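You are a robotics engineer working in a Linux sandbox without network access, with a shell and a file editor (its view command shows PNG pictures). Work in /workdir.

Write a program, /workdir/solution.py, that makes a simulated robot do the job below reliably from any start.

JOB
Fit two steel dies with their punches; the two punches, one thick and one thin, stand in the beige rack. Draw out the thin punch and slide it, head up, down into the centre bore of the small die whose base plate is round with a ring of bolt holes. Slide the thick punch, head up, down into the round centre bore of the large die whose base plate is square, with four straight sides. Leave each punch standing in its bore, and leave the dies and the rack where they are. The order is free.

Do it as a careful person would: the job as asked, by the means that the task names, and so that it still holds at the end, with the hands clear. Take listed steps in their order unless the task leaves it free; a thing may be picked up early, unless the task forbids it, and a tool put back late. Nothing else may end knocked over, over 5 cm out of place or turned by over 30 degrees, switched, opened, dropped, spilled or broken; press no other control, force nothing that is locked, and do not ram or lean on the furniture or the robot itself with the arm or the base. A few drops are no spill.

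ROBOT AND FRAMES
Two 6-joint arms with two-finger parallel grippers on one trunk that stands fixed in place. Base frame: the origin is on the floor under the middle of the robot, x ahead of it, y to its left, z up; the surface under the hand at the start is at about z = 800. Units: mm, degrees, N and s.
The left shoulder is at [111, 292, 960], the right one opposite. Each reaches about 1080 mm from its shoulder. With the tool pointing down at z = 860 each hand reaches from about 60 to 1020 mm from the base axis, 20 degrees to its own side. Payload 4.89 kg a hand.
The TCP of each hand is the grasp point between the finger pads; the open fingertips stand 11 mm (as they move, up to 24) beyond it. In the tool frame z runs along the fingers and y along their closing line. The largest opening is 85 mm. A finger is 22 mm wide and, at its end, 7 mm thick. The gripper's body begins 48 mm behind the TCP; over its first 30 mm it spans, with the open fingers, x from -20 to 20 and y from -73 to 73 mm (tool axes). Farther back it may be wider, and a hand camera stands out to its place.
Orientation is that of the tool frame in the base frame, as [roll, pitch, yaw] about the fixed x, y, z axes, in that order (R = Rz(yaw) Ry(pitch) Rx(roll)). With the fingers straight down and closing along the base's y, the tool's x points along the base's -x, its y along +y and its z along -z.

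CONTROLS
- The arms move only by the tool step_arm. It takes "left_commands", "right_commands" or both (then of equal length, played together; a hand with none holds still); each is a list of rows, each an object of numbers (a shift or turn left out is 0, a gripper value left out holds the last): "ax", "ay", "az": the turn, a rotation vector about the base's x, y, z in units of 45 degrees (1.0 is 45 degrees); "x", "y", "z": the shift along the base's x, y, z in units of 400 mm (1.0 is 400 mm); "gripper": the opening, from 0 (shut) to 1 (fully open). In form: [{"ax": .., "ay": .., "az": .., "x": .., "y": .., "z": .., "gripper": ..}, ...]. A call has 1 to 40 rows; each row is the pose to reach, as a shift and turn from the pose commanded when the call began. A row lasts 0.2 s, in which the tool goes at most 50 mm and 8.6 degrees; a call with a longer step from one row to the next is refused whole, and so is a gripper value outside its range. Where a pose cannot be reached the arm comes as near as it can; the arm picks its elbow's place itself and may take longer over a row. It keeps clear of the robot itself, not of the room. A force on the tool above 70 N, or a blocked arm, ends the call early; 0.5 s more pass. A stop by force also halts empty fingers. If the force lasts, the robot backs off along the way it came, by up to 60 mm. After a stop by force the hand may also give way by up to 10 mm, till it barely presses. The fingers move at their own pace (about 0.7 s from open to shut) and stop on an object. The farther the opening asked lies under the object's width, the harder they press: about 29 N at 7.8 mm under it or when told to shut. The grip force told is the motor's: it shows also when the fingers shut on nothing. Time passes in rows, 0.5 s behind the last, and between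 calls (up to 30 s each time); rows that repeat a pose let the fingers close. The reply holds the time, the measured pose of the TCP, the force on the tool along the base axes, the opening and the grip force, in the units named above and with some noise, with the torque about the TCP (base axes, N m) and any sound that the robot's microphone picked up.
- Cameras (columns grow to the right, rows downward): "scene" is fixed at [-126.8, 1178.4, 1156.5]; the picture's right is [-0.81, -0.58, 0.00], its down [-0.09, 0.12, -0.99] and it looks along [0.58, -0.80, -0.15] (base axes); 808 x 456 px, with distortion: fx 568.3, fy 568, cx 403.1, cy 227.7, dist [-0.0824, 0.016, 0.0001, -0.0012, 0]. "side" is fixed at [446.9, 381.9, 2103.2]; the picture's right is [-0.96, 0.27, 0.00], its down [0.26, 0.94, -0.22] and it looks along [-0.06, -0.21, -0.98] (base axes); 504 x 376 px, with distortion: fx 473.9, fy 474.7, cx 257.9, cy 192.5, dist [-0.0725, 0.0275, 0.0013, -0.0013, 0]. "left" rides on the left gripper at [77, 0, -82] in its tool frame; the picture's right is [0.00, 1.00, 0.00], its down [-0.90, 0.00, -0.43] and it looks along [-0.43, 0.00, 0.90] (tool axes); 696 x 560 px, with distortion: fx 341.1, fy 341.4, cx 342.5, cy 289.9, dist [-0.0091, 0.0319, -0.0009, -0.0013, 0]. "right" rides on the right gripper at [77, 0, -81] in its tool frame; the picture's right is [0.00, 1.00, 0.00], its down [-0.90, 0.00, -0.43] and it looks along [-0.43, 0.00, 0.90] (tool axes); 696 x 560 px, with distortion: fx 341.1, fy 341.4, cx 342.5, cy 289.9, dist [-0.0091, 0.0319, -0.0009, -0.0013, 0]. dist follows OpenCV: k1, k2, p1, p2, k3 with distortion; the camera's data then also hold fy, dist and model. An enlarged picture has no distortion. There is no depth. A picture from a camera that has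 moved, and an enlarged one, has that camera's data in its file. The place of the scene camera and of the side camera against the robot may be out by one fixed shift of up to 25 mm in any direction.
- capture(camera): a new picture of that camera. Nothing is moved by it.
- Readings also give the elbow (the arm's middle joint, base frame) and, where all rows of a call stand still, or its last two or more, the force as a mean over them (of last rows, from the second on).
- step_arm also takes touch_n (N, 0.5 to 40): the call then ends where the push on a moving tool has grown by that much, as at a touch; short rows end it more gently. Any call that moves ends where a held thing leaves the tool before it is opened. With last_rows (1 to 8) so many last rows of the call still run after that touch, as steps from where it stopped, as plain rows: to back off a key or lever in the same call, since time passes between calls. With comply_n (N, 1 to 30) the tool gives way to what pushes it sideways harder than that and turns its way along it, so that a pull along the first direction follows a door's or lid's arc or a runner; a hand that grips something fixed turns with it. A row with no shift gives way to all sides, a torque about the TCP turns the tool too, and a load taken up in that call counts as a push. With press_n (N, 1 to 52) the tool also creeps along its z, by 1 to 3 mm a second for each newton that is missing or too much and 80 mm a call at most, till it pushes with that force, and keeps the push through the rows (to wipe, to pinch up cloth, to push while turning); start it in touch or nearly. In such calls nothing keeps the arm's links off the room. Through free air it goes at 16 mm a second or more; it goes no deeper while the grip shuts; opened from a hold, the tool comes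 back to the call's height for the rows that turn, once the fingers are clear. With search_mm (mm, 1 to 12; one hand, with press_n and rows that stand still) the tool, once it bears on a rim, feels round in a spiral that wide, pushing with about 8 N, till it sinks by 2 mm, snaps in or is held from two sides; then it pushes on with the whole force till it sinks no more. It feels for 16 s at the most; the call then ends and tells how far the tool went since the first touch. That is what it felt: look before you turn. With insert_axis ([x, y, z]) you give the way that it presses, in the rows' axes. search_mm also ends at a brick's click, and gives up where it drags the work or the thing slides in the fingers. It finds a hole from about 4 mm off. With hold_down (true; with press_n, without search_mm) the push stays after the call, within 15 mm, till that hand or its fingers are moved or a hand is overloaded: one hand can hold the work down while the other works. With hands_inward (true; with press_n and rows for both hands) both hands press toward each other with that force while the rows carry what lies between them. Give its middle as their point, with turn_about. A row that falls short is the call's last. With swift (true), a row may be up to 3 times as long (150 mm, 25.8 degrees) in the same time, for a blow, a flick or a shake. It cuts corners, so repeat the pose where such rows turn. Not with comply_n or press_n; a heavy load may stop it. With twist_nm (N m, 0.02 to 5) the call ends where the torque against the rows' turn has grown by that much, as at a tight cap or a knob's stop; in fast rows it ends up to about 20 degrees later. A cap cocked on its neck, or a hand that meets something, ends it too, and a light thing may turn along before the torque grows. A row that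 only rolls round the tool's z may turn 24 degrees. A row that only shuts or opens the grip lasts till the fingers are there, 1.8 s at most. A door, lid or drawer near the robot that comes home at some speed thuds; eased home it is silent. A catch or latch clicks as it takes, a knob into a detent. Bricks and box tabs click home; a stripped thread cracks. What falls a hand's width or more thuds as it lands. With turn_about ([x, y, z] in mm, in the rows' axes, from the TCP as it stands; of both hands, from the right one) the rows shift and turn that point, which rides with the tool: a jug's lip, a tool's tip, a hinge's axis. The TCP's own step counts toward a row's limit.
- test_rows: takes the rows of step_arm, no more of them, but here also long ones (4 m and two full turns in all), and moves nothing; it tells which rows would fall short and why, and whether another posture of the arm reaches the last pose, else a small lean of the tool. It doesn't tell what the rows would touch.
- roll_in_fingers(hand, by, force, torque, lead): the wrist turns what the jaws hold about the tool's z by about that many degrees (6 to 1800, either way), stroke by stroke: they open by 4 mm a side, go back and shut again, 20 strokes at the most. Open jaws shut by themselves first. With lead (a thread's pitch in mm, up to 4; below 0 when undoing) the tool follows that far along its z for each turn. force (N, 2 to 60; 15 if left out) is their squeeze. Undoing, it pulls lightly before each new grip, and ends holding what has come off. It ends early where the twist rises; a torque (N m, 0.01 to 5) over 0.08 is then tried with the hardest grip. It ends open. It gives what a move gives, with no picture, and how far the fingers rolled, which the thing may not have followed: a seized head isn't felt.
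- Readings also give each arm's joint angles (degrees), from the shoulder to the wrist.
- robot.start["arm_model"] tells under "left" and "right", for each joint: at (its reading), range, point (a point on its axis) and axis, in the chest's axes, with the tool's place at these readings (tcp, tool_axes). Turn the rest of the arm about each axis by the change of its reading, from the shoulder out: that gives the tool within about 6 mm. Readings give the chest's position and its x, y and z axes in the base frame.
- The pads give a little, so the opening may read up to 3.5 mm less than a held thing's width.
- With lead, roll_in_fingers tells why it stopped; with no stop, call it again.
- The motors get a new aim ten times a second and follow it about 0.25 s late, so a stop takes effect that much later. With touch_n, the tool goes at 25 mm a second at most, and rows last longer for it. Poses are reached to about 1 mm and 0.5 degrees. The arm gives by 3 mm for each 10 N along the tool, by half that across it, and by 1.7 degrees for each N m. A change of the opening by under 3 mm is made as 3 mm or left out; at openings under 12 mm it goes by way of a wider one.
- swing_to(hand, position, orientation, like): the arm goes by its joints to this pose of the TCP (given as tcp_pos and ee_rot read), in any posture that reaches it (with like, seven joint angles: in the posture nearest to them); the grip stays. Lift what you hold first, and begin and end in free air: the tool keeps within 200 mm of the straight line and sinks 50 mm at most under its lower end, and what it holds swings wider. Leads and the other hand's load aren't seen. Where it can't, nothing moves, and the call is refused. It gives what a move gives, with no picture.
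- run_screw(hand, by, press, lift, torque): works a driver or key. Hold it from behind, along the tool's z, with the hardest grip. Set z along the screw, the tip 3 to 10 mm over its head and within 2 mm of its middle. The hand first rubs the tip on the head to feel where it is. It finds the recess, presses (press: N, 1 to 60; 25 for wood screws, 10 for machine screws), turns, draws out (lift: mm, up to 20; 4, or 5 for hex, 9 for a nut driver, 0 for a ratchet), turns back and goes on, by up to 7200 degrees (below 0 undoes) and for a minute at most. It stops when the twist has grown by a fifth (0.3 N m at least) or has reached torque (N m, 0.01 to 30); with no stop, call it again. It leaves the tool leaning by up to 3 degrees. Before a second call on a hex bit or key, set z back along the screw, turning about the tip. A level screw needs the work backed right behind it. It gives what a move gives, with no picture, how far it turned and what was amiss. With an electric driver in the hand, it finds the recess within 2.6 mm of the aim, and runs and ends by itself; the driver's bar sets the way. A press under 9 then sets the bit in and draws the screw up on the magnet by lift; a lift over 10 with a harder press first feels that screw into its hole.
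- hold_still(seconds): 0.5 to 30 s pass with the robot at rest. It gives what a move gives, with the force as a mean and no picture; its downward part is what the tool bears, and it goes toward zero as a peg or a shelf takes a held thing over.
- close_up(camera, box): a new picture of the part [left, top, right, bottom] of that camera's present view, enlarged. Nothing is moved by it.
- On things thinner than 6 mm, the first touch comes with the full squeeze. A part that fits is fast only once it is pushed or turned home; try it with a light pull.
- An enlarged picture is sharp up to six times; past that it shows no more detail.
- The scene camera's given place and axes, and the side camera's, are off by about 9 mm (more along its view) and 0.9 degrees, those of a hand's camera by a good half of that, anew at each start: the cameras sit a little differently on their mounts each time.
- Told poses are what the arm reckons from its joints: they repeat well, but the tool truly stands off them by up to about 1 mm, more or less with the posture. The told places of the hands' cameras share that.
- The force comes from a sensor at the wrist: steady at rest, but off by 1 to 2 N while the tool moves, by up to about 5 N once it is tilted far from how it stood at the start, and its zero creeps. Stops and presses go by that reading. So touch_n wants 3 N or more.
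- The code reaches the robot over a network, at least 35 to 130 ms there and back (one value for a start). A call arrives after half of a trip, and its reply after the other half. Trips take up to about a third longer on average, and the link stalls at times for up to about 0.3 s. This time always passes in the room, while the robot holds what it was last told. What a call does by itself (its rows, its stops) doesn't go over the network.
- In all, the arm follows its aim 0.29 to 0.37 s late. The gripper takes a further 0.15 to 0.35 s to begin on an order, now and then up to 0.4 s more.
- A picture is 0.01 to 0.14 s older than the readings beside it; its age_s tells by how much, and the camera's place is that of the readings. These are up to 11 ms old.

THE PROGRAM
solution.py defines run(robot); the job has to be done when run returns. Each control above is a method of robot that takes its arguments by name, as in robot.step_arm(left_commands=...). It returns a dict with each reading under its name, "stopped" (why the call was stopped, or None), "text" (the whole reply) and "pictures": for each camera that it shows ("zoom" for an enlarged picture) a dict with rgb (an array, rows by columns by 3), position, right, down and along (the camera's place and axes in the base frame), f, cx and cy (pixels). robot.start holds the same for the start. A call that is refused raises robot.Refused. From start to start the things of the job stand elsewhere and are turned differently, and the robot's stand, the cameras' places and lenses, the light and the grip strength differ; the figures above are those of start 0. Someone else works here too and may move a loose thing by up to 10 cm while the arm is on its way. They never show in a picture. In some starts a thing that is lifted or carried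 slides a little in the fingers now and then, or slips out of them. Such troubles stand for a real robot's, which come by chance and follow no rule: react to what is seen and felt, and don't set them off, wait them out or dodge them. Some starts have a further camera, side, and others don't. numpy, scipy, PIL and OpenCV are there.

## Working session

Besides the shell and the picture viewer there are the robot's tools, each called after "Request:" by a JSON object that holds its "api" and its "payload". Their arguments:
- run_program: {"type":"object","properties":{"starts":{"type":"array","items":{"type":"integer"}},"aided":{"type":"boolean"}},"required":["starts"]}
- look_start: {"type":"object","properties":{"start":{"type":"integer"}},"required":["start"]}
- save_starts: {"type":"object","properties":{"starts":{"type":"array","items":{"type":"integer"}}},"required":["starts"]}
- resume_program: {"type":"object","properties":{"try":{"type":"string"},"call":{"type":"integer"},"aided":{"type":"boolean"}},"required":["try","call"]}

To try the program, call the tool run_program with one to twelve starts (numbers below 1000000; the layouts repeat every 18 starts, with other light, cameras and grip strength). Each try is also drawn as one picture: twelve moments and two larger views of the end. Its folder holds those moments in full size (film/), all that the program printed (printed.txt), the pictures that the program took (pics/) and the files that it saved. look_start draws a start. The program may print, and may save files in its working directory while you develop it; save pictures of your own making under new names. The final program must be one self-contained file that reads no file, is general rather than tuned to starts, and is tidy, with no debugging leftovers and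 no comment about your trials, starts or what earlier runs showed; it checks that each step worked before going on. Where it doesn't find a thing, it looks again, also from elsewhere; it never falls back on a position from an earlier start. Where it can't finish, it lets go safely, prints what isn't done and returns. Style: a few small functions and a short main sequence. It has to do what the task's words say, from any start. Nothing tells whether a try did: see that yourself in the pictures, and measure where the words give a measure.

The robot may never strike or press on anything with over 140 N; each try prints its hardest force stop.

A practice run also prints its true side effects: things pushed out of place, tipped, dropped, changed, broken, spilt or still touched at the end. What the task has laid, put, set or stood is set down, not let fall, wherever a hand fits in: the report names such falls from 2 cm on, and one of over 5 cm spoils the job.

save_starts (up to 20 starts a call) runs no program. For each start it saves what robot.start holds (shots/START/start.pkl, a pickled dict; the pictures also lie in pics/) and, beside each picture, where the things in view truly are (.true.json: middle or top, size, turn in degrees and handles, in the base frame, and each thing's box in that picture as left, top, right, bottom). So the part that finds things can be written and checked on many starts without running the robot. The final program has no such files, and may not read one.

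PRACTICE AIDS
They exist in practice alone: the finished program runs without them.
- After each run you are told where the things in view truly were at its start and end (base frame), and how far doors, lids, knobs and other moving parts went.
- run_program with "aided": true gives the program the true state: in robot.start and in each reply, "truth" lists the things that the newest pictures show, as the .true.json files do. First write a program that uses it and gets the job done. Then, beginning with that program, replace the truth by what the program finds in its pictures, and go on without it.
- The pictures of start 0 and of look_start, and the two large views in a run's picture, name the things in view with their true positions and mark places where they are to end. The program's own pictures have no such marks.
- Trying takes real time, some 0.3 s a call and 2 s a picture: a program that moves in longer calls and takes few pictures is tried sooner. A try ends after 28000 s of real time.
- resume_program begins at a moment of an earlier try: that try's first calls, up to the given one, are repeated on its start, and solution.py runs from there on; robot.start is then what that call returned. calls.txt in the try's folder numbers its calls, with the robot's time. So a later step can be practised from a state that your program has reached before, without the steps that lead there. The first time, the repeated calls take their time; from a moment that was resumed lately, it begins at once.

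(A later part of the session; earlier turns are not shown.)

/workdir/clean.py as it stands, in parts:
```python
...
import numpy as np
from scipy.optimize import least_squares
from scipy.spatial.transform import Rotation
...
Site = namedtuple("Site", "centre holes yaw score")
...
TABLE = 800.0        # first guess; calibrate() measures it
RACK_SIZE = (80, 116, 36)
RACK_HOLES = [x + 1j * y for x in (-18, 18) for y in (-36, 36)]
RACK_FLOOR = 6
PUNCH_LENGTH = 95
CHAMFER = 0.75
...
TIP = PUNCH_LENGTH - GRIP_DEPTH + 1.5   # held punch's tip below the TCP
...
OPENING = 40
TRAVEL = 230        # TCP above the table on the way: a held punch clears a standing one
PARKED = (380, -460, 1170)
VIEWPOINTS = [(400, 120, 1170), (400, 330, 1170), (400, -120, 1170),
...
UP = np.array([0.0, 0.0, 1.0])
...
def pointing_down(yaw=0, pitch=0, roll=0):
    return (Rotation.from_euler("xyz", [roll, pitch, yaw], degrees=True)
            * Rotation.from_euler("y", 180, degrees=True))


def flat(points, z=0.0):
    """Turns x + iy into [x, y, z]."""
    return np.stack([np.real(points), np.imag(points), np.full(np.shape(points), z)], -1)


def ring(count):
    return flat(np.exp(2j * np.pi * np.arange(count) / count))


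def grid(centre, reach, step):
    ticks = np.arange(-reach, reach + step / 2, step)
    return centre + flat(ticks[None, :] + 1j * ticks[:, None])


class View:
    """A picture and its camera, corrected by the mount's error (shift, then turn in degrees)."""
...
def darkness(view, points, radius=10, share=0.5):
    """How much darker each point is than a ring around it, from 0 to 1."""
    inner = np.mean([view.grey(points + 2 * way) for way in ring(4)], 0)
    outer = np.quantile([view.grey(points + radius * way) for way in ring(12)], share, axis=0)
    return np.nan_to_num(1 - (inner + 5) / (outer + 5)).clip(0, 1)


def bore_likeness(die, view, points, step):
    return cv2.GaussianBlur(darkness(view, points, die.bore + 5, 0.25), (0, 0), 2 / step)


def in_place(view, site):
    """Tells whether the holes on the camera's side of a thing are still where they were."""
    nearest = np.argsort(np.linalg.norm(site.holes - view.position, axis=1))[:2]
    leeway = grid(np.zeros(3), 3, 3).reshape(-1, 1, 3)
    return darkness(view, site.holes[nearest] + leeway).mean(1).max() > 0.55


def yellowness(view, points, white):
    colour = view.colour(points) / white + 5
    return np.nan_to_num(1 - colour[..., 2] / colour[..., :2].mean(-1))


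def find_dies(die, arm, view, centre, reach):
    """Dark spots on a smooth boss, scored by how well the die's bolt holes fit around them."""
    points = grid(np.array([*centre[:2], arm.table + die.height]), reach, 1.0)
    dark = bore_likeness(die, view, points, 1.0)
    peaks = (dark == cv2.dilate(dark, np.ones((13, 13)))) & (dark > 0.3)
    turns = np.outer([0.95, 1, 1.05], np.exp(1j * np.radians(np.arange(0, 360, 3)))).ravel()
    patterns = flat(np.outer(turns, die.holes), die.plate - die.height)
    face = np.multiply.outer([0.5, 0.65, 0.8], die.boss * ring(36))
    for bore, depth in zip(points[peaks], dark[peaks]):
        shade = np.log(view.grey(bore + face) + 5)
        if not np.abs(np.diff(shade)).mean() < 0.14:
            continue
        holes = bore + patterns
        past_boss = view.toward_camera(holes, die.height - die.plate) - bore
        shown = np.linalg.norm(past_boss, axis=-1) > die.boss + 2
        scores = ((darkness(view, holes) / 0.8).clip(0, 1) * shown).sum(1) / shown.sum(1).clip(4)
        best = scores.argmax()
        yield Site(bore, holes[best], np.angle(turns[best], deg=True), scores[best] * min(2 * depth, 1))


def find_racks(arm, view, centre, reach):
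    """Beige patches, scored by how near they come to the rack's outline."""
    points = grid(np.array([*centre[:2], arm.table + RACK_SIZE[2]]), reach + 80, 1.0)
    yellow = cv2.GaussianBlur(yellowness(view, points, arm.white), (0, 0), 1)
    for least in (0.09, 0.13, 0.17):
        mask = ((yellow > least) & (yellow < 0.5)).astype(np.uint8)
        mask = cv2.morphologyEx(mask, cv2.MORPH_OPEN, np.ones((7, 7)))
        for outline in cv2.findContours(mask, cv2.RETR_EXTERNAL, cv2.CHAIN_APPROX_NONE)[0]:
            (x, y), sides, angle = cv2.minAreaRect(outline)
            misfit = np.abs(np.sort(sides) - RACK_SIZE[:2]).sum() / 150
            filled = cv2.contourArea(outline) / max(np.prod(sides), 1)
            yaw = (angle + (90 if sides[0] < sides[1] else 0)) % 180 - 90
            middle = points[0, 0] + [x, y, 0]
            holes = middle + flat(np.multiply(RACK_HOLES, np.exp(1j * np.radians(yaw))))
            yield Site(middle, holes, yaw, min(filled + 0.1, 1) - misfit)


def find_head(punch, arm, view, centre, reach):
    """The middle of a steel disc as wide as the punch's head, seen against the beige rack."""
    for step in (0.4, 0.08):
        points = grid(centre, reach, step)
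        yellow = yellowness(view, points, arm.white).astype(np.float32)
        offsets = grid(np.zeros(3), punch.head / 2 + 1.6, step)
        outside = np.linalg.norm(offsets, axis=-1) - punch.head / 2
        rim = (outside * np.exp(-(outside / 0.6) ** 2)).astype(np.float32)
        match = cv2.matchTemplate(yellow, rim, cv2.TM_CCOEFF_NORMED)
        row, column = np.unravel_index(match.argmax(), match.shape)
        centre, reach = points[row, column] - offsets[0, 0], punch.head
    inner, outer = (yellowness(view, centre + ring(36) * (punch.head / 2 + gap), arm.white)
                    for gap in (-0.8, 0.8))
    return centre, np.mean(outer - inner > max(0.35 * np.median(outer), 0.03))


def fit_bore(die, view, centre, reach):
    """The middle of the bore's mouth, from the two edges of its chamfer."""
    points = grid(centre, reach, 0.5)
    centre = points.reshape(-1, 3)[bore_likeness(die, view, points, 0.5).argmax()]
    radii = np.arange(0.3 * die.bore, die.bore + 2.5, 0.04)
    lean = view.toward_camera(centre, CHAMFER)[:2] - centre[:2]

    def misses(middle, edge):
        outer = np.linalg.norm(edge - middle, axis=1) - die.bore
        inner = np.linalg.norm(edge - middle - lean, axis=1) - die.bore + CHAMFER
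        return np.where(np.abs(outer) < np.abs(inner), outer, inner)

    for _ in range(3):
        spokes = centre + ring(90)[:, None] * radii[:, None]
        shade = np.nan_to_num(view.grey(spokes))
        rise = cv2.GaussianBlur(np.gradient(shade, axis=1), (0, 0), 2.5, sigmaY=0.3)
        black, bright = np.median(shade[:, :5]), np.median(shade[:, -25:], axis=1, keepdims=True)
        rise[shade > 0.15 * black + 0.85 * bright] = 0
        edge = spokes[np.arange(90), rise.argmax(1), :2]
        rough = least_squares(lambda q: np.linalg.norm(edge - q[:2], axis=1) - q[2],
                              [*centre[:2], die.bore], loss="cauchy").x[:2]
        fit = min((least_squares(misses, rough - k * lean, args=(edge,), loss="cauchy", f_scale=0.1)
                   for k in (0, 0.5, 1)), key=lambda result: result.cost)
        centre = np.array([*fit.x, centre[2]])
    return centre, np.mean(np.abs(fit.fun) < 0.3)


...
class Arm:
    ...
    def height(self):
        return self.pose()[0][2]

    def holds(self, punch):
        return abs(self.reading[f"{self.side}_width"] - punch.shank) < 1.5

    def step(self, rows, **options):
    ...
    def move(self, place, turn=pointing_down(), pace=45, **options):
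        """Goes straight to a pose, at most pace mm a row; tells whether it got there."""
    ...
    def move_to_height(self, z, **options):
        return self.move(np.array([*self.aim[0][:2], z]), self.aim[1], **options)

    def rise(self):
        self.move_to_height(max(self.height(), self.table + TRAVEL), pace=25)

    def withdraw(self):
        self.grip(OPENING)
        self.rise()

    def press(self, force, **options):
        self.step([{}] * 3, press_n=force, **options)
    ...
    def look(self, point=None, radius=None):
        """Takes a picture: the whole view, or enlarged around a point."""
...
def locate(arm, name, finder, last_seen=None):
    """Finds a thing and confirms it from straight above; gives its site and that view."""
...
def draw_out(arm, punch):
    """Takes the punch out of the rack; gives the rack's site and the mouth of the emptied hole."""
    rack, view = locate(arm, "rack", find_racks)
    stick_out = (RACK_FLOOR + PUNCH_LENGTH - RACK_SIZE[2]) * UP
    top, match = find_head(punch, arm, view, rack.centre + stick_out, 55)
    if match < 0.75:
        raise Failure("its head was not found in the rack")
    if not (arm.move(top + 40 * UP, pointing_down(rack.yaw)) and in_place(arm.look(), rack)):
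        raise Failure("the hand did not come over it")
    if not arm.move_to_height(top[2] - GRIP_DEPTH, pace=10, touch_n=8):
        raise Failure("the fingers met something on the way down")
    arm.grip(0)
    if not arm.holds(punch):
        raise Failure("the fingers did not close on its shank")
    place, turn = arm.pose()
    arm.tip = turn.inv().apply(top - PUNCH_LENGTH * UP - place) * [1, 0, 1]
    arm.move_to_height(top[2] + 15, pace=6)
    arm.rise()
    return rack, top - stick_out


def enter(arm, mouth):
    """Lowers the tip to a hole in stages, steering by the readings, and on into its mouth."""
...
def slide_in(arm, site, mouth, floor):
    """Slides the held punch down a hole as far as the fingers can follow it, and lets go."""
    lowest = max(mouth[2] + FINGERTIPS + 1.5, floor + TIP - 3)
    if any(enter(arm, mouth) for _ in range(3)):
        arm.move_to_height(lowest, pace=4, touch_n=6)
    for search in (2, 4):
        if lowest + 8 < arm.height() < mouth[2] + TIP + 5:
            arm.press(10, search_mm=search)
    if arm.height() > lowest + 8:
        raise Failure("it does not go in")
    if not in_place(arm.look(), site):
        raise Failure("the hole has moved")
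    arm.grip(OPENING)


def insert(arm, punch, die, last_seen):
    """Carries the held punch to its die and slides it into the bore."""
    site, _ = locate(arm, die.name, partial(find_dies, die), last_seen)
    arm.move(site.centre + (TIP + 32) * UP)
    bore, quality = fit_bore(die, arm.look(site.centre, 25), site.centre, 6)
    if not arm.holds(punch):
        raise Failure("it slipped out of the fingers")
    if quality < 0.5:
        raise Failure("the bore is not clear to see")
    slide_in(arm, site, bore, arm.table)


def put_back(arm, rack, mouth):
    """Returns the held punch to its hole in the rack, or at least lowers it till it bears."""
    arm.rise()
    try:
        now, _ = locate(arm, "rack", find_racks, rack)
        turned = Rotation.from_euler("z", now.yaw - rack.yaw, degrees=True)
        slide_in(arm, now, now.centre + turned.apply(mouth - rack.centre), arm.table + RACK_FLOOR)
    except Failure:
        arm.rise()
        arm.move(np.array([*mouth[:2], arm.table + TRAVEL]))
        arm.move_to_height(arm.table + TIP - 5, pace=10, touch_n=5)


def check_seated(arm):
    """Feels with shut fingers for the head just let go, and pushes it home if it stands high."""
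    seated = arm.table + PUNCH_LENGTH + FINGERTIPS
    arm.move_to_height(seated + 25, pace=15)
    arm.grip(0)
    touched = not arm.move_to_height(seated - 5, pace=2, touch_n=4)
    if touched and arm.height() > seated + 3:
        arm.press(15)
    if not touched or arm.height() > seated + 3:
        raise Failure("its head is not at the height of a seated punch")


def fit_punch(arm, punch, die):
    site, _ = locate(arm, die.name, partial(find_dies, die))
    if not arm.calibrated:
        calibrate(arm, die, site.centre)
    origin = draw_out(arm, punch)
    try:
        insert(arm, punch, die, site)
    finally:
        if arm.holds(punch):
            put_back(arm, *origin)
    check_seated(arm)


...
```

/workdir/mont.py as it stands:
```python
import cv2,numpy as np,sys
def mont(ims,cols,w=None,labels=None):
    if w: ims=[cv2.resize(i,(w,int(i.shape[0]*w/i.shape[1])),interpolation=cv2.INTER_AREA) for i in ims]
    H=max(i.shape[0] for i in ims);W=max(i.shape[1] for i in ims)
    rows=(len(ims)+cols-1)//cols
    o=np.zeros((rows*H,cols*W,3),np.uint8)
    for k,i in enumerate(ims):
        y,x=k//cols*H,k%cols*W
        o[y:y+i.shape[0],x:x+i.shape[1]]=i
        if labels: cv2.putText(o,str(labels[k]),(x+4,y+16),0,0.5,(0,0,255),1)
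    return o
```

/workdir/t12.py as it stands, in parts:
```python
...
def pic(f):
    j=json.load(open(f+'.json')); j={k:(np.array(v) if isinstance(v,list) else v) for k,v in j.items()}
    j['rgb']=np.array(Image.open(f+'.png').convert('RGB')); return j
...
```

```bash
cd /workdir; cp clean.py clean_v1.py; python3 - <<'E'
s=open('clean.py').read()
a=s.index('def find_racks'); b=s.index('def find_head')
s=s[:a]+'''def find_racks(arm, view, centre, reach):
    """Dark spots on beige, scored by how well the rack fits with a corner hole there."""
    turns = np.exp(1j * np.radians(np.arange(360)))
    for spot, _ in dark_spots(view, [*centre[:2], arm.table + RACK_HEIGHT], reach + 40, 6):
        if beige(view, spot + 12 * ring(12), arm.white).mean() < 0.6:
            continue
        middles = spot - flat(turns * RACK_HOLES[0])
        holes, rims = (middles[:, None] + flat(np.outer(turns, part)) for part in (RACK_HOLES, RACK_RIM))
        scores = (darkness(view, holes) / 0.7).clip(0, 1).mean(1) * beige(view, rims, arm.white).mean(1)
        best = gaussian_filter1d(scores, 2, mode="wrap").argmax()
        yield Site(middles[best], holes[best], (best + 90) % 180 - 90, scores[best])


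'''+s[b:]
s=s.replace('''RACK_SIZE = (80, 116, 36)
RACK_HOLES = [x + 1j * y for x in (-18, 18) for y in (-36, 36)]
RACK_FLOOR = 6
''','''RACK_HEIGHT = 36
RACK_FLOOR = 6      # height of the bottom of its holes
RACK_HOLES = [x + 1j * y for x in (-18, 18) for y in (-36, 36)]
RACK_RIM = [x + 1j * y for x in (-33, 0, 33) for y in (-51, -20, 20, 51)]
''').replace('RACK_SIZE[2]','RACK_HEIGHT')
s=s.replace('from scipy.optimize','from scipy.ndimage import gaussian_filter1d\nfrom scipy.optimize')
s=s.replace('''def bore_likeness(die, view, points, step):
    return cv2.GaussianBlur(darkness(view, points, die.bore + 5, 0.25), (0, 0), 2 / step)
''','''def hole_likeness(view, points, step, radius):
    return cv2.GaussianBlur(darkness(view, points, radius + 5, 0.25), (0, 0), 2 / step)


def dark_spots(view, centre, reach, radius):
    """The places at the centre's height that look like holes, each with its darkness."""
    points = grid(np.array(centre), reach, 1.0)
    dark = hole_likeness(view, points, 1.0, radius)
    peaks = (dark == cv2.dilate(dark, np.ones((13, 13)))) & (dark > 0.3)
    return zip(points[peaks], dark[peaks])
''')
s=s.replace('''    points = grid(np.array([*centre[:2], arm.table + die.height]), reach, 1.0)
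    dark = bore_likeness(die, view, points, 1.0)
    peaks = (dark == cv2.dilate(dark, np.ones((13, 13)))) & (dark > 0.3)
''','').replace("for bore, depth in zip(points[peaks], dark[peaks]):\n        shade","for bore, depth in dark_spots(view, [*centre[:2], arm.table + die.height], reach, die.bore):\n        shade")
s=s.replace("bore_likeness(die, view, points, 0.5)","hole_likeness(view, points, 0.5, die.bore)")
s=s.replace('''def find_dies(die''','''def beige(view, points, white):
    yellow = yellowness(view, points, white)
    return (yellow > 0.09) & (yellow < 0.5)


def find_dies(die''',1)
open('clean.py','w').write(s)
E
cat > t13.py <<'E'
from t12 import *
import glob,re,ast,os
from multiprocessing import Pool
def one(d):
    L=open(d+'/log.txt').read()
    m=re.findall(r'fit_mount \(array\(\[(.*?)\]\), array\(\[(.*?)\]',L)
    bore,mount=[np.array(x.split(','),float) for x in m[-1]]
    t=ast.literal_eval(re.search(r'capture  (\[.*\])',L).group(1))
    C=np.mean([x[1] for x in t],0)
    if len(t)<2: return d+' no truth'
    fs=sorted(f[:-4] for f in glob.glob(d+'/pics/*.png') if '_left' in f or '_zoom' in f)
    px=pic([f for f in fs if 'left' in f][1 if '010_' not in d else 2])['rgb'].reshape(-1,3).astype(float); px=px[(px.min(1)>30)&(px.max(1)<250)]
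    arm=types.SimpleNamespace(table=bore[2]-44,white=np.median(px/px.mean(1,keepdims=True),0))
    out=d[5:]
    for f in fs[1:]:
        p=pic(f); v=View(p,mount)
        survey='left' in f and v.position[2]>1190
        top='zoom' in f and abs(v.position[2]-1111)<6 and np.linalg.norm(v.position[:2]-C[:2])<40
        if not(survey or top): continue
        o=sorted(find_racks(arm,v,np.array([480,v.position[1]]) if survey else C,300 if survey else 70),key=lambda s:-s.score)
        g=[s for s in o if np.linalg.norm(s.centre[:2]-C[:2])<12][:1]; b=[s for s in o if np.linalg.norm(s.centre[:2]-C[:2])>=12][:1]
        out+=(' S' if survey else ' T')+''.join(f"{s.score:.2f}"+('' if survey else f"({s.centre[0]-C[0]:.0f},{s.centre[1]-C[1]:.0f},{s.yaw})") for s in g)+''.join(f"/{s.score:.1f}" for s in b)
    return out
if __name__=='__main__':
    with Pool(4) as P:
        for r in P.imap(one,sorted(d for a in sys.argv[1:] for d in glob.glob(a))): print(r[:330])
E
nproc; time python3 t13.py 'runs/006*' 'runs/007*' 'runs/009*' 'runs/010*'
```

```text
2
006_start100 S1.00/0.5 S1.00/0.4 T1.00(-1,0,0)/0.4 T1.00(-1,0,0)/0.4 S1.00/0.5 S1.00/0.5 T1.00(-1,0,0)/0.5 T1.00(-1,0,0)/0.5
006_start101 S1.00/0.5 S1.00/0.6 T1.00(0,1,0)/0.5 S1.00/0.6 S1.00/0.6 T1.00(0,0,0)/0.5
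006_start102 S1.00/0.5 S1.00/0.5 T1.00(0,-1,0)/0.4 S1.00/0.5 S1.00/0.5 T1.00(0,-1,0)/0.5
007_start103 S0.92/0.5 S0.92/0.5 T1.00(0,0,0)/0.4 S1.00/0.6 S1.00/0.6 T1.00(0,0,0)/0.5
007_start104 S0.92/0.6 S0.92/0.6 T1.00(0,0,0)/0.4 T1.00(0,0,0)/0.5 S1.00/0.6 S1.00/0.6 T1.00(0,1,0)/0.5 T1.00(0,0,0)/0.5
007_start105 S1.00/0.5 S0.92/0.5 T1.00(-1,0,0)/0.4 T1.00(0,0,0)/0.4 S1.00/0.5 S1.00/0.5 T1.00(-1,0,0)/0.5 T1.00(-1,0,0)/0.5
007_start106 S0.92/0.5 S0.92/0.5 T1.00(0,0,0)/0.4 T1.00(1,0,0)/0.4 S0.92/0.6 S0.92/0.6 T1.00(1,0,0)/0.4
007_start107 S1.00/0.5 S1.00/0.6 T1.00(0,0,0)/0.4 T1.00(0,0,0)/0.4 S1.00/0.6 S1.00/0.6 T1.00(0,0,0)/0.5 T1.00(0,0,0)/0.6
007_start108 S1.00/0.5 S1.00/0.5 S1.00/0.5 S1.00/0.5 S1.00/0.5 S1.00/0.5 S1.00/0.5 S1.00/0.5
007_start109 S0.92/0.5 S0.92/0.5 T1.00(-0,-0,-1)/0.4 S0.92/0.6 S0.92/0.6 T1.00(-1,0,0)/0.5
007_start110 S0.90/0.5 S0.90/0.5 T1.00(1,0,0)/0.4 T1.00(1,0,0)/0.4 S0.91/0.6 S0.92/0.6 T1.00(1,0,0)/0.4 T1.00(1,0,0)/0.4
007_start111 S0.92/0.5 S0.92/0.5 T1.00(0,-1,0)/0.4 S1.00/0.6 S1.00/0.6 T1.00(0,0,0)/0.5
007_start112 S0.92/0.5 S0.92/0.4 T1.00(-1,0,0)/0.4 S1.00/0.5 S1.00/0.5 T1.00(-1,0,0)/0.5
007_start113 S0.92/0.5 S0.92/0.5 T1.00(0,-1,0)/0.4 S0.92/0.6 S0.92/0.5 T1.00(0,0,0)/0.5 T1.00(0,-1,0)/0.4
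007_start114 S0.92/0.5 S0.91/0.5 T1.00(0,0,1)/0.4 S0.92/0.6 S0.92/0.6
009_start100 S1.00/0.5 S1.00/0.4 T1.00(-1,1,0)/0.4 T1.00(-1,1,0)/0.4 S1.00/0.5 S1.00/0.5 T1.00(-1,1,0)/0.5 T1.00(-1,1,0)/0.4
009_start101 S1.00/0.5 S1.00/0.6 T1.00(0,0,0)/0.4 S1.00/0.6 S1.00/0.6 T1.00(0,0,0)/0.5
009_start102 S1.00/0.4 S1.00/0.5 T1.00(0,0,0)/0.4 S1.00/0.5 S1.00/0.5 T1.00(0,0,0)/0.5
009_start106 S0.92/0.5 S0.92/0.5 T1.00(0,0,0)/0.4 S0.92/0.6 S0.92/0.6 T1.00(0,0,0)/0.5 T1.00(0,1,0)/0.4
009_start108 S1.00/0.5 S1.00/0.5 S1.00/0.5 S1.00/0.5
009_start109 S0.92/0.5 S0.92/0.5 T1.00(0,1,0)/0.4 S0.92/0.6 S0.92/0.6 T1.00(0,0,0)/0.5
010_start121 S1.00/0.4 S1.00/0.4 T1.00(-1,-0,-9)/0.4 T1.00(-1,-0,-9)/0.4 T1.00(-1,1,-9)/0.4 S1.00/0.5 S1.00/0.4 T1.00(-0,-2,-10)/0.3 T1.00(-0,-2,-10)/0.4 T1.00(1,-2,-10)/0.3 T1.00(-0,-2,-10)/0.4 S S1.00/0.4 S S1.00/0.4 T1.00(-0,-2,-10)/0.4 T1.00(-1,-1,-9)/0.4 S S1.00/0.5 S1.00/0.4 T1.00(-0,-2,-10) T1.00(-0,-2,-10)/0.4 T1.00(-0,-
010_start130 S1.00/0.4 S1.00/0.4 T1.00(0,-0,-9)/0.4 T1.00(0,-0,-9)/0.4 T1.00(0,-0,-9)/0.5 S1.00/0.4 S1.00/0.5 T1.00(0,-0,-9)/0.4 T1.00(0,-0,-9)/0.5 T1.00(0,-0,-9)/0.4 T1.00(0,-0,-9)/0.5 S/0.2 S1.00/0.4 T1.00(0,-0,-9)/0.5 T1.00(0,-0,-9)/0.5 S S1.00/0.5 T1.00(0,-0,-9)/0.5 S1.00/0.5 S1.00/0.4 T1.00(0,-0,-9)/0.5 T1.00(0,-0,-9)/0.4 T
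real	0m54.535s
user	1m24.462s
sys	0m17.563s
```

```bash
cd /workdir; python3 - <<'E'
s=open('clean.py').read()
s=s.replace('''    def rise(self):
        self.move_to_height(max(self.height(), self.table + TRAVEL), pace=25)
''','''    def rise(self):
        self.move_to_height(max(self.height(), self.table + TRAVEL), pace=25)

    def come_over(self, point, gap, yaw=0):
        """Goes across at travel height, then straight down to gap above the point."""
        return (self.move(np.array([*point[:2], self.table + TRAVEL]), pointing_down(yaw))
                and self.move_to_height(point[2] + gap, pace=25))
''')
s=s.replace('''    if not (arm.move(top + 40 * UP, pointing_down(rack.yaw)) and in_place(arm.look(), rack)):''','''    if not (arm.come_over(top, 40, rack.yaw) and in_place(arm.look(), rack)):''')
s=s.replace('''    arm.move(site.centre + (TIP + 32) * UP)
''','''    arm.come_over(site.centre, TIP + 32)
''')
s=s.replace('''    if any(enter(arm, mouth) for _ in range(3)):''','''    if any(enter(arm, mouth + flat(offset)) for offset in ENTRY_OFFSETS):''')
s=s.replace('''PARKED = ''','''ENTRY_OFFSETS = [0, 0, -0.8, 0.8, -0.8j, 0.8j]   # aims around a hole's middle, tried in turn
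PARKED = ''',1)
a=s.index('def put_back'); b=s.index('def check_seated')
s=s[:a]+'''def put_back(arm, rack, mouth):
    """Returns the held punch to its hole in the rack, or at least lowers it till it bears."""
    arm.rise()
    try:
        now, _ = locate(arm, "rack", find_racks, rack)
        if np.linalg.norm(now.holes - rack.holes, axis=1).min() > 2:
            turned = Rotation.from_euler("z", now.yaw - rack.yaw, degrees=True)
            mouth = now.centre + turned.apply(mouth - rack.centre)
        arm.come_over(mouth, TIP + 32)
        slide_in(arm, now, mouth, arm.table + RACK_FLOOR)
    except Failure:
        arm.rise()
        arm.come_over(mouth, TIP + 32)
        arm.move_to_height(arm.table + TIP - 5, pace=10, touch_n=5)


'''+s[b:]
s=s.replace('''        if np.linalg.norm(now.holes - rack.holes, axis=1).min() > 2:
            turned = Rotation.from_euler("z", now.yaw - rack.yaw, degrees=True)
            mouth = now.centre + turned.apply(mouth - rack.centre)
''','''        turned = Rotation.from_euler("z", now.yaw - rack.yaw, degrees=True)
        mouth = now.centre + turned.apply(mouth - rack.centre)
''')
s=s.replace('''    def holds(self, punch):
        return abs(self.reading[f"{self.side}_width"] - punch.shank) < 1.5
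''','''    def width(self):
        return self.reading[f"{self.side}_width"]

    def holds(self, punch):
        """Tells whether the shank lies along the pads; turned across them it reads thinner."""
        return abs(self.width() - punch.shank) < 1
''')
s=s.replace('''        if arm.holds(punch):
            put_back''','''        if 3 < arm.width() < OPENING / 2:
            put_back''')
open('clean.py','w').write(s)
E
sed -n '/^def draw_out/,$p' clean.py; cat clean.py wrap.py fault.py > solution.py
```

```text
def draw_out(arm, punch):
    """Takes the punch out of the rack; gives the rack's site and the mouth of the emptied hole."""
    rack, view = locate(arm, "rack", find_racks)
    stick_out = (RACK_FLOOR + PUNCH_LENGTH - RACK_HEIGHT) * UP
    top, match = find_head(punch, arm, view, rack.centre + stick_out, 55)
    if match < 0.75:
        raise Failure("its head was not found in the rack")
    if not (arm.come_over(top, 40, rack.yaw) and in_place(arm.look(), rack)):
        raise Failure("the hand did not come over it")
    if not arm.move_to_height(top[2] - GRIP_DEPTH, pace=10, touch_n=8):
        raise Failure("the fingers met something on the way down")
    arm.grip(0)
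    if not arm.holds(punch):
        raise Failure("the fingers did not close on its shank")
    place, turn = arm.pose()
    arm.tip = turn.inv().apply(top - PUNCH_LENGTH * UP - place) * [1, 0, 1]
    arm.move_to_height(top[2] + 15, pace=6)
    arm.rise()
    return rack, top - stick_out


def enter(arm, mouth):
    """Lowers the tip to a hole in stages, steering by the readings, and on into its mouth."""
    if not arm.move(mouth + (TIP + 25) * UP):
        return False
    for gap in (18, 12, 7, 3):
        place, turn = arm.pose()
        target = arm.aim[0] + 0.7 * (mouth - place - turn.apply(arm.tip))
        arm.move(np.array([*target[:2], mouth[2] + TIP + gap]), arm.aim[1], pace=3)
    return arm.move_to_height(mouth[2] + TIP - 10, pace=2, touch_n=5)


def slide_in(arm, site, mouth, floor):
    """Slides the held punch down a hole as far as the fingers can follow it, and lets go."""
    lowest = max(mouth[2] + FINGERTIPS + 1.5, floor + TIP - 3)
    if any(enter(arm, mouth + flat(offset)) for offset in ENTRY_OFFSETS):
        arm.move_to_height(lowest, pace=4, touch_n=6)
    for search in (2, 4):
        if lowest + 8 < arm.height() < mouth[2] + TIP + 5:
            arm.press(10, search_mm=search)
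    if arm.height() > lowest + 8:
        raise Failure("it does not go in")
    if not in_place(arm.look(), site):
        raise Failure("the hole has moved")
    arm.grip(OPENING)


def insert(arm, punch, die, last_seen):
    """Carries the held punch to its die and slides it into the bore."""
    site, _ = locate(arm, die.name, partial(find_dies, die), last_seen)
    arm.come_over(site.centre, TIP + 32)
    bore, quality = fit_bore(die, arm.look(site.centre, 25), site.centre, 6)
    if not arm.holds(punch):
        raise Failure("it slipped out of the fingers")
    if quality < 0.5:
        raise Failure("the bore is not clear to see")
    slide_in(arm, site, bore, arm.table)


def put_back(arm, rack, mouth):
    """Returns the held punch to its hole in the rack, or at least lowers it till it bears."""
    arm.rise()
    try:
        now, _ = locate(arm, "rack", find_racks, rack)
        turned = Rotation.from_euler("z", now.yaw - rack.yaw, degrees=True)
        mouth = now.centre + turned.apply(mouth - rack.centre)
        arm.come_over(mouth, TIP + 32)
        slide_in(arm, now, mouth, arm.table + RACK_FLOOR)
    except Failure:
        arm.rise()
        arm.come_over(mouth, TIP + 32)
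        arm.move_to_height(arm.table + TIP - 5, pace=10, touch_n=5)


def check_seated(arm):
    """Feels with shut fingers for the head just let go, and pushes it home if it stands high."""
    seated = arm.table + PUNCH_LENGTH + FINGERTIPS
    arm.move_to_height(seated + 25, pace=15)
    arm.grip(0)
    touched = not arm.move_to_height(seated - 5, pace=2, touch_n=4)
    if touched and arm.height() > seated + 3:
        arm.press(15)
    if not touched or arm.height() > seated + 3:
        raise Failure("its head is not at the height of a seated punch")


def fit_punch(arm, punch, die):
    site, _ = locate(arm, die.name, partial(find_dies, die))
    if not arm.calibrated:
        calibrate(arm, die, site.centre)
    origin = draw_out(arm, punch)
    try:
        insert(arm, punch, die, site)
    finally:
        if 3 < arm.width() < OPENING / 2:
            put_back(arm, *origin)
    check_seated(arm)


def run(robot):
    Arm(robot, "right").move(np.array(PARKED, float))
    arm = Arm(robot, "left")
    arm.grip(OPENING)
    for punch, die in JOBS:
        for _ in range(3):
            try:
                fit_punch(arm, punch, die)
                print(f"The {punch.name} stands in the {die.name}.")
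                break
            except (Failure, robot.Refused) as trouble:
                print(f"Trouble with the {punch.name}: {trouble}.")
            finally:
                arm.withdraw()
        else:
            print(f"Not done: the {punch.name} is not in the {die.name}.")
```

Request:
{"api": "run_program", "payload": {"starts": [121,130], "aided": true}}

```text
start 121: the program ran to its end; ended at 444 s after 263 calls; force stops 0; side effects: none; picture: runs/011_start121/film.png
truly, at the start (base frame, mm): thin punch middle [412.0, -130.0, 853.0], turned -90.0 degrees; 19b-110 die bore top [529.0, 93.0, 800.0], turned -67.0 degrees; thick punch middle [448.0, -130.0, 853.0], turned -90.0 degrees; 19b-410 die bore top [520.0, 285.0, 800.0], turned 153.0 degrees; small parts tray middle [535.0, -130.0, 810.0], turned -90.0 degrees; square-flanged die middle [514.0, 272.0, 828.0], turned 152.0 degrees; small hex key middle [614.0, -325.0, 809.0], turned -90.0 degrees; punch rack middle [430.0, -130.0, 818.0], turned -90.0 degrees; hex die insert middle [712.0, 285.0, 806.0], turned -90.0 degrees; large hex die lock screw middle [777.0, 268.0, 844.0], turned to 0.0 degrees (shut 0.0, open 360.0); field meter middle [442.0, -320.0, 816.0], turned -90.0 degrees; large hex die middle [777.0, 268.0, 831.0], turned -93.0 degrees; stub punch bag middle [674.0, 60.0, 837.0], turned -90.0 degrees; punch blank bag middle [789.0, -7.0, 840.0], turned -90.0 degrees; large hex-bored die middle [732.0, 136.0, 828.0], turned -92.0 degrees; round-flanged die middle [539.0, 96.0, 822.0], turned -72.0 degrees
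truly, at the end (base frame, mm): thin punch middle [529.0, 93.0, 847.0], turned -75.0 degrees; 19b-110 die bore top [529.0, 93.0, 800.0], turned -67.0 degrees; thick punch middle [519.0, 285.0, 847.0], turned -82.0 degrees; square-flanged die middle [514.0, 272.0, 828.0], turned 152.0 degrees; round-flanged die middle [539.0, 96.0, 822.0], turned -72.0 degrees; hex die insert middle [712.0, 285.0, 806.0], turned -90.0 degrees; large hex die lock screw middle [777.0, 268.0, 844.0], turned to 0.0 degrees (shut 0.0, open 360.0); large hex die middle [777.0, 268.0, 831.0], turned -93.0 degrees; large hex-bored die middle [732.0, 136.0, 828.0], turned -92.0 degrees; field meter's power key middle [380.0, -366.0, 832.0], slid to -0.0 (shut 0.0, open 2.0); stub punch bag middle [674.0, 60.0, 837.0], turned -90.0 degrees; field meter middle [442.0, -320.0, 816.0], turned -90.0 degrees; large hex-bored die middle [812.0, 140.0, 828.0], turned -92.0 degrees; labelled insert pack middle [758.0, 59.0, 824.0], turned -90.0 degrees; small hex-bored die middle [844.0, 424.0, 822.0], turned -96.0 degrees; punch blank bag middle [789.0, -7.0, 840.0], turned -90.0 degrees
truly, parts that move: large hex die lock screw turns from 0 (shut) to 360 (open) degrees: 0 at the start, 0 to 0 on the way, 0 at the end; field meter's power key slides from 0 (shut) to 2 (open) mm: -0 at the start, -0 to -0 on the way, -0 at the end
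Trouble with the thin punch: INJECTED.
The thin punch stands in the round die.
Trouble with the thick punch: it does not go in.
The thick punch stands in the square die.

start 130: the program ran to its end; ended at 280 s after 170 calls; force stops 0; side effects: none; picture: runs/011_start130/film.png
truly, at the start (base frame, mm): thin punch middle [412.0, -130.0, 853.0], turned -90.0 degrees; 19b-110 die bore top [403.0, 138.0, 800.0], turned -66.0 degrees; thick punch middle [448.0, -130.0, 853.0], turned -90.0 degrees; 19b-410 die bore top [539.0, 369.0, 800.0], turned -41.0 degrees; small parts tray middle [535.0, -130.0, 810.0], turned -90.0 degrees; small hex key middle [614.0, -325.0, 809.0], turned -90.0 degrees; punch rack middle [430.0, -130.0, 818.0], turned -90.0 degrees; punch blank bag middle [789.0, -7.0, 840.0], turned -90.0 degrees; large hex key middle [728.0, -405.0, 812.0], turned -90.0 degrees; square-flanged die middle [548.0, 380.0, 828.0], turned -43.0 degrees; field meter middle [442.0, -320.0, 816.0], turned -90.0 degrees; stub punch bag middle [674.0, 60.0, 837.0], turned -90.0 degrees; large hex die lock screw middle [777.0, 268.0, 844.0], turned to 0.0 degrees (shut 0.0, open 360.0); hex die insert middle [712.0, 285.0, 806.0], turned -90.0 degrees; stepped die bag middle [837.0, -3.0, 855.0], turned -90.0 degrees; labelled insert pack middle [758.0, 59.0, 824.0], turned -90.0 degrees
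truly, at the end (base frame, mm): thin punch middle [403.0, 138.0, 847.0], turned -78.0 degrees; 19b-110 die bore top [403.0, 138.0, 800.0], turned -66.0 degrees; thick punch middle [539.0, 368.0, 847.0], turned -93.0 degrees; square-flanged die middle [548.0, 380.0, 828.0], turned -43.0 degrees; hex die insert middle [712.0, 285.0, 806.0], turned -90.0 degrees; large hex die lock screw middle [777.0, 268.0, 844.0], turned to 0.0 degrees (shut 0.0, open 360.0); large hex die middle [777.0, 268.0, 831.0], turned -93.0 degrees; round-flanged die middle [413.0, 141.0, 822.0], turned -71.0 degrees; field meter's power key middle [380.0, -366.0, 832.0], slid to -0.0 (shut 0.0, open 2.0); large hex-bored die middle [732.0, 136.0, 828.0], turned -92.0 degrees; small hex-bored die middle [844.0, 424.0, 822.0], turned -96.0 degrees; field meter middle [442.0, -320.0, 816.0], turned -90.0 degrees; large hex-bored die middle [812.0, 140.0, 828.0], turned -92.0 degrees; marker pen middle [884.0, 271.0, 805.0], turned -48.0 degrees; stub punch bag middle [674.0, 60.0, 837.0], turned -90.0 degrees; small round-bored die middle [903.0, 423.0, 822.0], turned -96.0 degrees
truly, parts that move: large hex die lock screw turns from 0 (shut) to 360 (open) degrees: 0 at the start, 0 to 0 on the way, 0 at the end; field meter's power key slides from 0 (shut) to 2 (open) mm: -0 at the start, -0 to -0 on the way, -0 at the end; carbide insert slides from 0 (shut) to 10 (open) mm: 0 at the start, 0 to 0 on the way, 0 at the end
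Trouble with the thin punch: INJECTED.
The thin punch stands in the round die.
The thick punch stands in the square die.
```

```bash
cd /workdir; grep -n -E "touch_n': 5|search|fit_bore|in_place|close_up \[(29|30)" runs/011_start121/log.txt | cut -c1-260 | sed -n 8,60p; echo; grep -n -E "touch_n': 5|search|fit_bore" runs/011_start130/log.txt | cut -c1-260
```

```text
90:    in_place (np.True_, array([0.9 , 0.89, 0.84, 0.9 ], dtype=float32))
106:78 close_up [299, 237, 385, 316] [('thin ', [529.0, 92.0, 922.0], 0), ('thick', [462.0, -135.0, 853.0], 0)]
107:    fit_bore (array([529.15,  93.02, 843.74]), np.float64(1.0))
113:84 t 147.2 l {'touch_n': 5} [528.4, 93.0, 915.8] [-179.8, 0.0, 179.9] F [-0.2, 0.3, 0.3] w 8.8 30.1 STOP stopped in row 4 (left hand): the force on the tool changed by as much as was asked; the commanded pose now li
119:90 t 155.2 l {'touch_n': 5} [528.4, 92.9, 915.4] [179.8, 0.3, -179.6] F [-0.6, 0.0, -0.5] w 8.8 30.2 STOP stopped in row 4 (left hand): the force on the tool changed by as much as was asked; the commanded pose now li
125:96 t 162.9 l {'touch_n': 5} [529.4, 92.2, 915.7] [-180.0, -0.4, 179.9] F [-0.2, 0.8, 1.1] w 8.8 30.4 STOP stopped in row 4 (left hand): the force on the tool changed by as much as was asked; the commanded pose now li
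131:102 t 171.9 l {'touch_n': 5} [529.5, 92.3, 904.3] [179.7, 0.2, 179.9] F [-0.3, 0.1, 0.5] w 8.8 30.4 
134:    in_place (np.True_, array([0.95, 0.91, 0.84, 0.  , 0.53, 0.71], dtype=float32))
157:    in_place (np.True_, array([0.94, 0.93, 0.91, 0.88], dtype=float32))
170:132 close_up [299, 238, 384, 317] [('thin ', [529.0, 93.0, 847.0], 0), ('thick', [520.0, 285.0, 937.0], 0)]
171:    fit_bore (array([520.21, 284.85, 855.74]), np.float64(1.0))
177:138 t 226.7 l {'touch_n': 5} [522.1, 286.1, 924.5] [179.8, -0.1, 179.7] F [-0.8, 0.4, 0.1] w 12.0 30.0 STOP stopped in row 6 (left hand): the force on the tool changed by as much as was asked; the commanded pose now li
183:144 t 235.0 l {'touch_n': 5} [522.3, 287.3, 924.5] [-179.5, 0.1, -179.8] F [-0.7, -0.6, 0.0] w 12.0 30.4 STOP stopped in row 6 (left hand): the force on the tool changed by as much as was asked; the commanded pose now li
189:150 t 243.1 l {'touch_n': 5} [521.9, 286.5, 924.7] [179.9, -0.1, -179.8] F [-0.2, 0.2, 0.5] w 12.0 30.0 STOP stopped in row 6 (left hand): the force on the tool changed by as much as was asked; the commanded pose now li
195:156 t 251.1 l {'touch_n': 5} [522.9, 286.0, 924.7] [179.9, -0.1, 179.7] F [-0.8, -0.2, 0.6] w 12.0 30.3 STOP stopped in row 5 (left hand): the force on the tool changed by as much as was asked; the commanded pose now li
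201:162 t 259.2 l {'touch_n': 5} [523.1, 285.6, 924.5] [179.9, 0.0, -179.8] F [-0.4, 0.3, 0.3] w 12.0 30.5 STOP stopped in row 5 (left hand): the force on the tool changed by as much as was asked; the commanded pose now li
207:168 t 267.4 l {'touch_n': 5} [522.7, 287.8, 924.6] [179.9, -0.1, 179.7] F [-0.6, 0.2, 0.7] w 12.0 30.7 STOP stopped in row 5 (left hand): the force on the tool changed by as much as was asked; the commanded pose now li
208:169 t 284.7 l {'press_n': 10, 'search_mm': 2} [524.3, 285.7, 924.1] [179.8, 0.2, 179.0] F [0.2, 2.4, 7.1] w 12.0 29.9 
209:170 t 296.6 l {'press_n': 10, 'search_mm': 4} [527.8, 286.3, 905.7] [-179.3, -0.7, 179.7] F [-1.9, -0.4, 1.1] w 12.0 30.3 STOP stopped in row 3 (left hand): it sank and bears again, or is held from two sides; the commanded pose is now th
221:181 t 312.6 l {'touch_n': 5} [464.5, -133.9, 903.6] [-179.7, 0.1, -179.6] F [-0.3, 0.4, 0.8] w 12.0 29.9 STOP stopped in row 5 (left hand): the force on the tool changed by as much as was asked; the commanded pose now li
227:187 t 321.1 l {'touch_n': 5} [465.4, -134.4, 903.4] [179.6, -0.1, 179.9] F [-0.4, -0.3, 0.6] w 12.0 30.0 STOP stopped in row 7 (left hand): the force on the tool changed by as much as was asked; the commanded pose now li
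233:193 t 329.6 l {'touch_n': 5} [463.5, -134.0, 903.6] [-179.7, 0.1, 179.9] F [-0.1, -0.4, 0.9] w 12.0 29.9 STOP stopped in row 7 (left hand): the force on the tool changed by as much as was asked; the commanded pose now li
239:199 t 337.9 l {'touch_n': 5} [465.9, -134.8, 903.0] [179.6, -0.1, 179.9] F [0.1, 0.1, 1.3] w 12.0 30.2 STOP stopped in row 6 (left hand): the force on the tool changed by as much as was asked; the commanded pose now li
245:205 t 346.5 l {'touch_n': 5} [464.2, -133.9, 903.4] [-179.7, 0.2, 179.9] F [-0.5, 0.7, 1.6] w 12.0 30.5 STOP stopped in row 6 (left hand): the force on the tool changed by as much as was asked; the commanded pose now li
251:211 t 354.7 l {'touch_n': 5} [465.1, -133.5, 903.3] [-179.9, -0.2, 179.9] F [-0.7, 0.4, 1.2] w 12.0 29.9 STOP stopped in row 6 (left hand): the force on the tool changed by as much as was asked; the commanded pose now li
252:212 t 372.0 l {'press_n': 10, 'search_mm': 2} [465.4, -132.9, 902.7] [-179.8, -0.4, 179.2] F [-2.2, -0.6, 8.3] w 12.0 29.8 
253:213 t 384.1 l {'press_n': 10, 'search_mm': 4} [469.2, -130.3, 873.3] [-179.9, 3.4, 179.7] F [-0.6, 0.0, 1.3] w 12.0 30.4 STOP stopped in row 3 (left hand): it sank and bears again, or is held from two sides; the commanded pose is now th
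255:    in_place (np.True_, array([0.41, 0.39, 0.51, 0.4 ], dtype=float32))
275:    in_place (np.True_, array([0.93, 0.94, 0.89, 0.9 ], dtype=float32))
285:237 close_up [299, 236, 385, 315] [('thin ', [529.0, 93.0, 847.0], 0), ('thick', [520.0, 284.0, 935.0], 0)]
286:    fit_bore (array([520.21, 284.92, 855.74]), np.float64(1.0))
292:243 t 427.8 l {'touch_n': 5} [520.0, 284.7, 916.4] [179.9, -0.1, 179.9] F [-0.8, -0.4, -0.1] w 11.6 30.3 
295:    in_place (np.True_, array([0.96, 0.95, 0.95, 0.94, 0.55, 0.  , 0.78], dtype=float32))

67:49 t 103.2 l {'touch_n': 5} [427.1, -129.8, 896.6] [180.0, 0.1, -179.9] F [-0.2, 0.1, -0.3] w 9.2 32.9 
107:    fit_bore (array([403.46, 138.06, 843.99]), np.float64(1.0))
113:84 t 154.7 l {'touch_n': 5} [403.2, 138.3, 904.7] [179.8, 0.2, 179.9] F [-0.2, -0.2, 0.3] w 8.8 33.4 
153:    fit_bore (array([539.41, 368.98, 855.99]), np.float64(1.0))
159:120 t 213.4 l {'touch_n': 5} [540.8, 370.7, 925.3] [-179.9, 0.1, 179.8] F [-0.6, -0.1, 1.1] w 12.1 33.1 STOP stopped in row 5 (left hand): the force on the tool changed by as much as was asked; the commanded pose now li
165:126 t 222.2 l {'touch_n': 5} [541.1, 370.1, 925.1] [179.7, -0.1, -179.8] F [-0.4, 0.2, 0.9] w 12.1 33.3 STOP stopped in row 5 (left hand): the force on the tool changed by as much as was asked; the commanded pose now li
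171:132 t 231.0 l {'touch_n': 5} [540.0, 370.2, 925.4] [-179.9, 0.2, -179.8] F [-0.4, -0.2, 0.6] w 12.1 33.4 STOP stopped in row 5 (left hand): the force on the tool changed by as much as was asked; the commanded pose now li
177:138 t 239.6 l {'touch_n': 5} [542.0, 370.2, 925.2] [-179.8, -0.2, 179.8] F [-0.1, 0.3, 1.1] w 12.1 33.2 STOP stopped in row 5 (left hand): the force on the tool changed by as much as was asked; the commanded pose now li
183:144 t 248.4 l {'touch_n': 5} [541.0, 369.3, 925.3] [179.8, 0.1, 179.8] F [0.2, -0.6, 1.4] w 12.1 33.0 STOP stopped in row 5 (left hand): the force on the tool changed by as much as was asked; the commanded pose now li
189:150 t 257.2 l {'touch_n': 5} [541.1, 371.6, 925.4] [-179.8, 0.0, -179.7] F [0.0, -0.2, 1.3] w 12.1 33.6 STOP stopped in row 5 (left hand): the force on the tool changed by as much as was asked; the commanded pose now li
190:151 t 265.5 l {'press_n': 10, 'search_mm': 2} [539.1, 369.4, 880.5] [-179.4, 0.1, -179.7] F [-0.3, 0.6, 1.8] w 12.1 33.4 STOP stopped in row 3 (left hand): it sank and bears again, or is held from two sides; the commanded pose is now th
```

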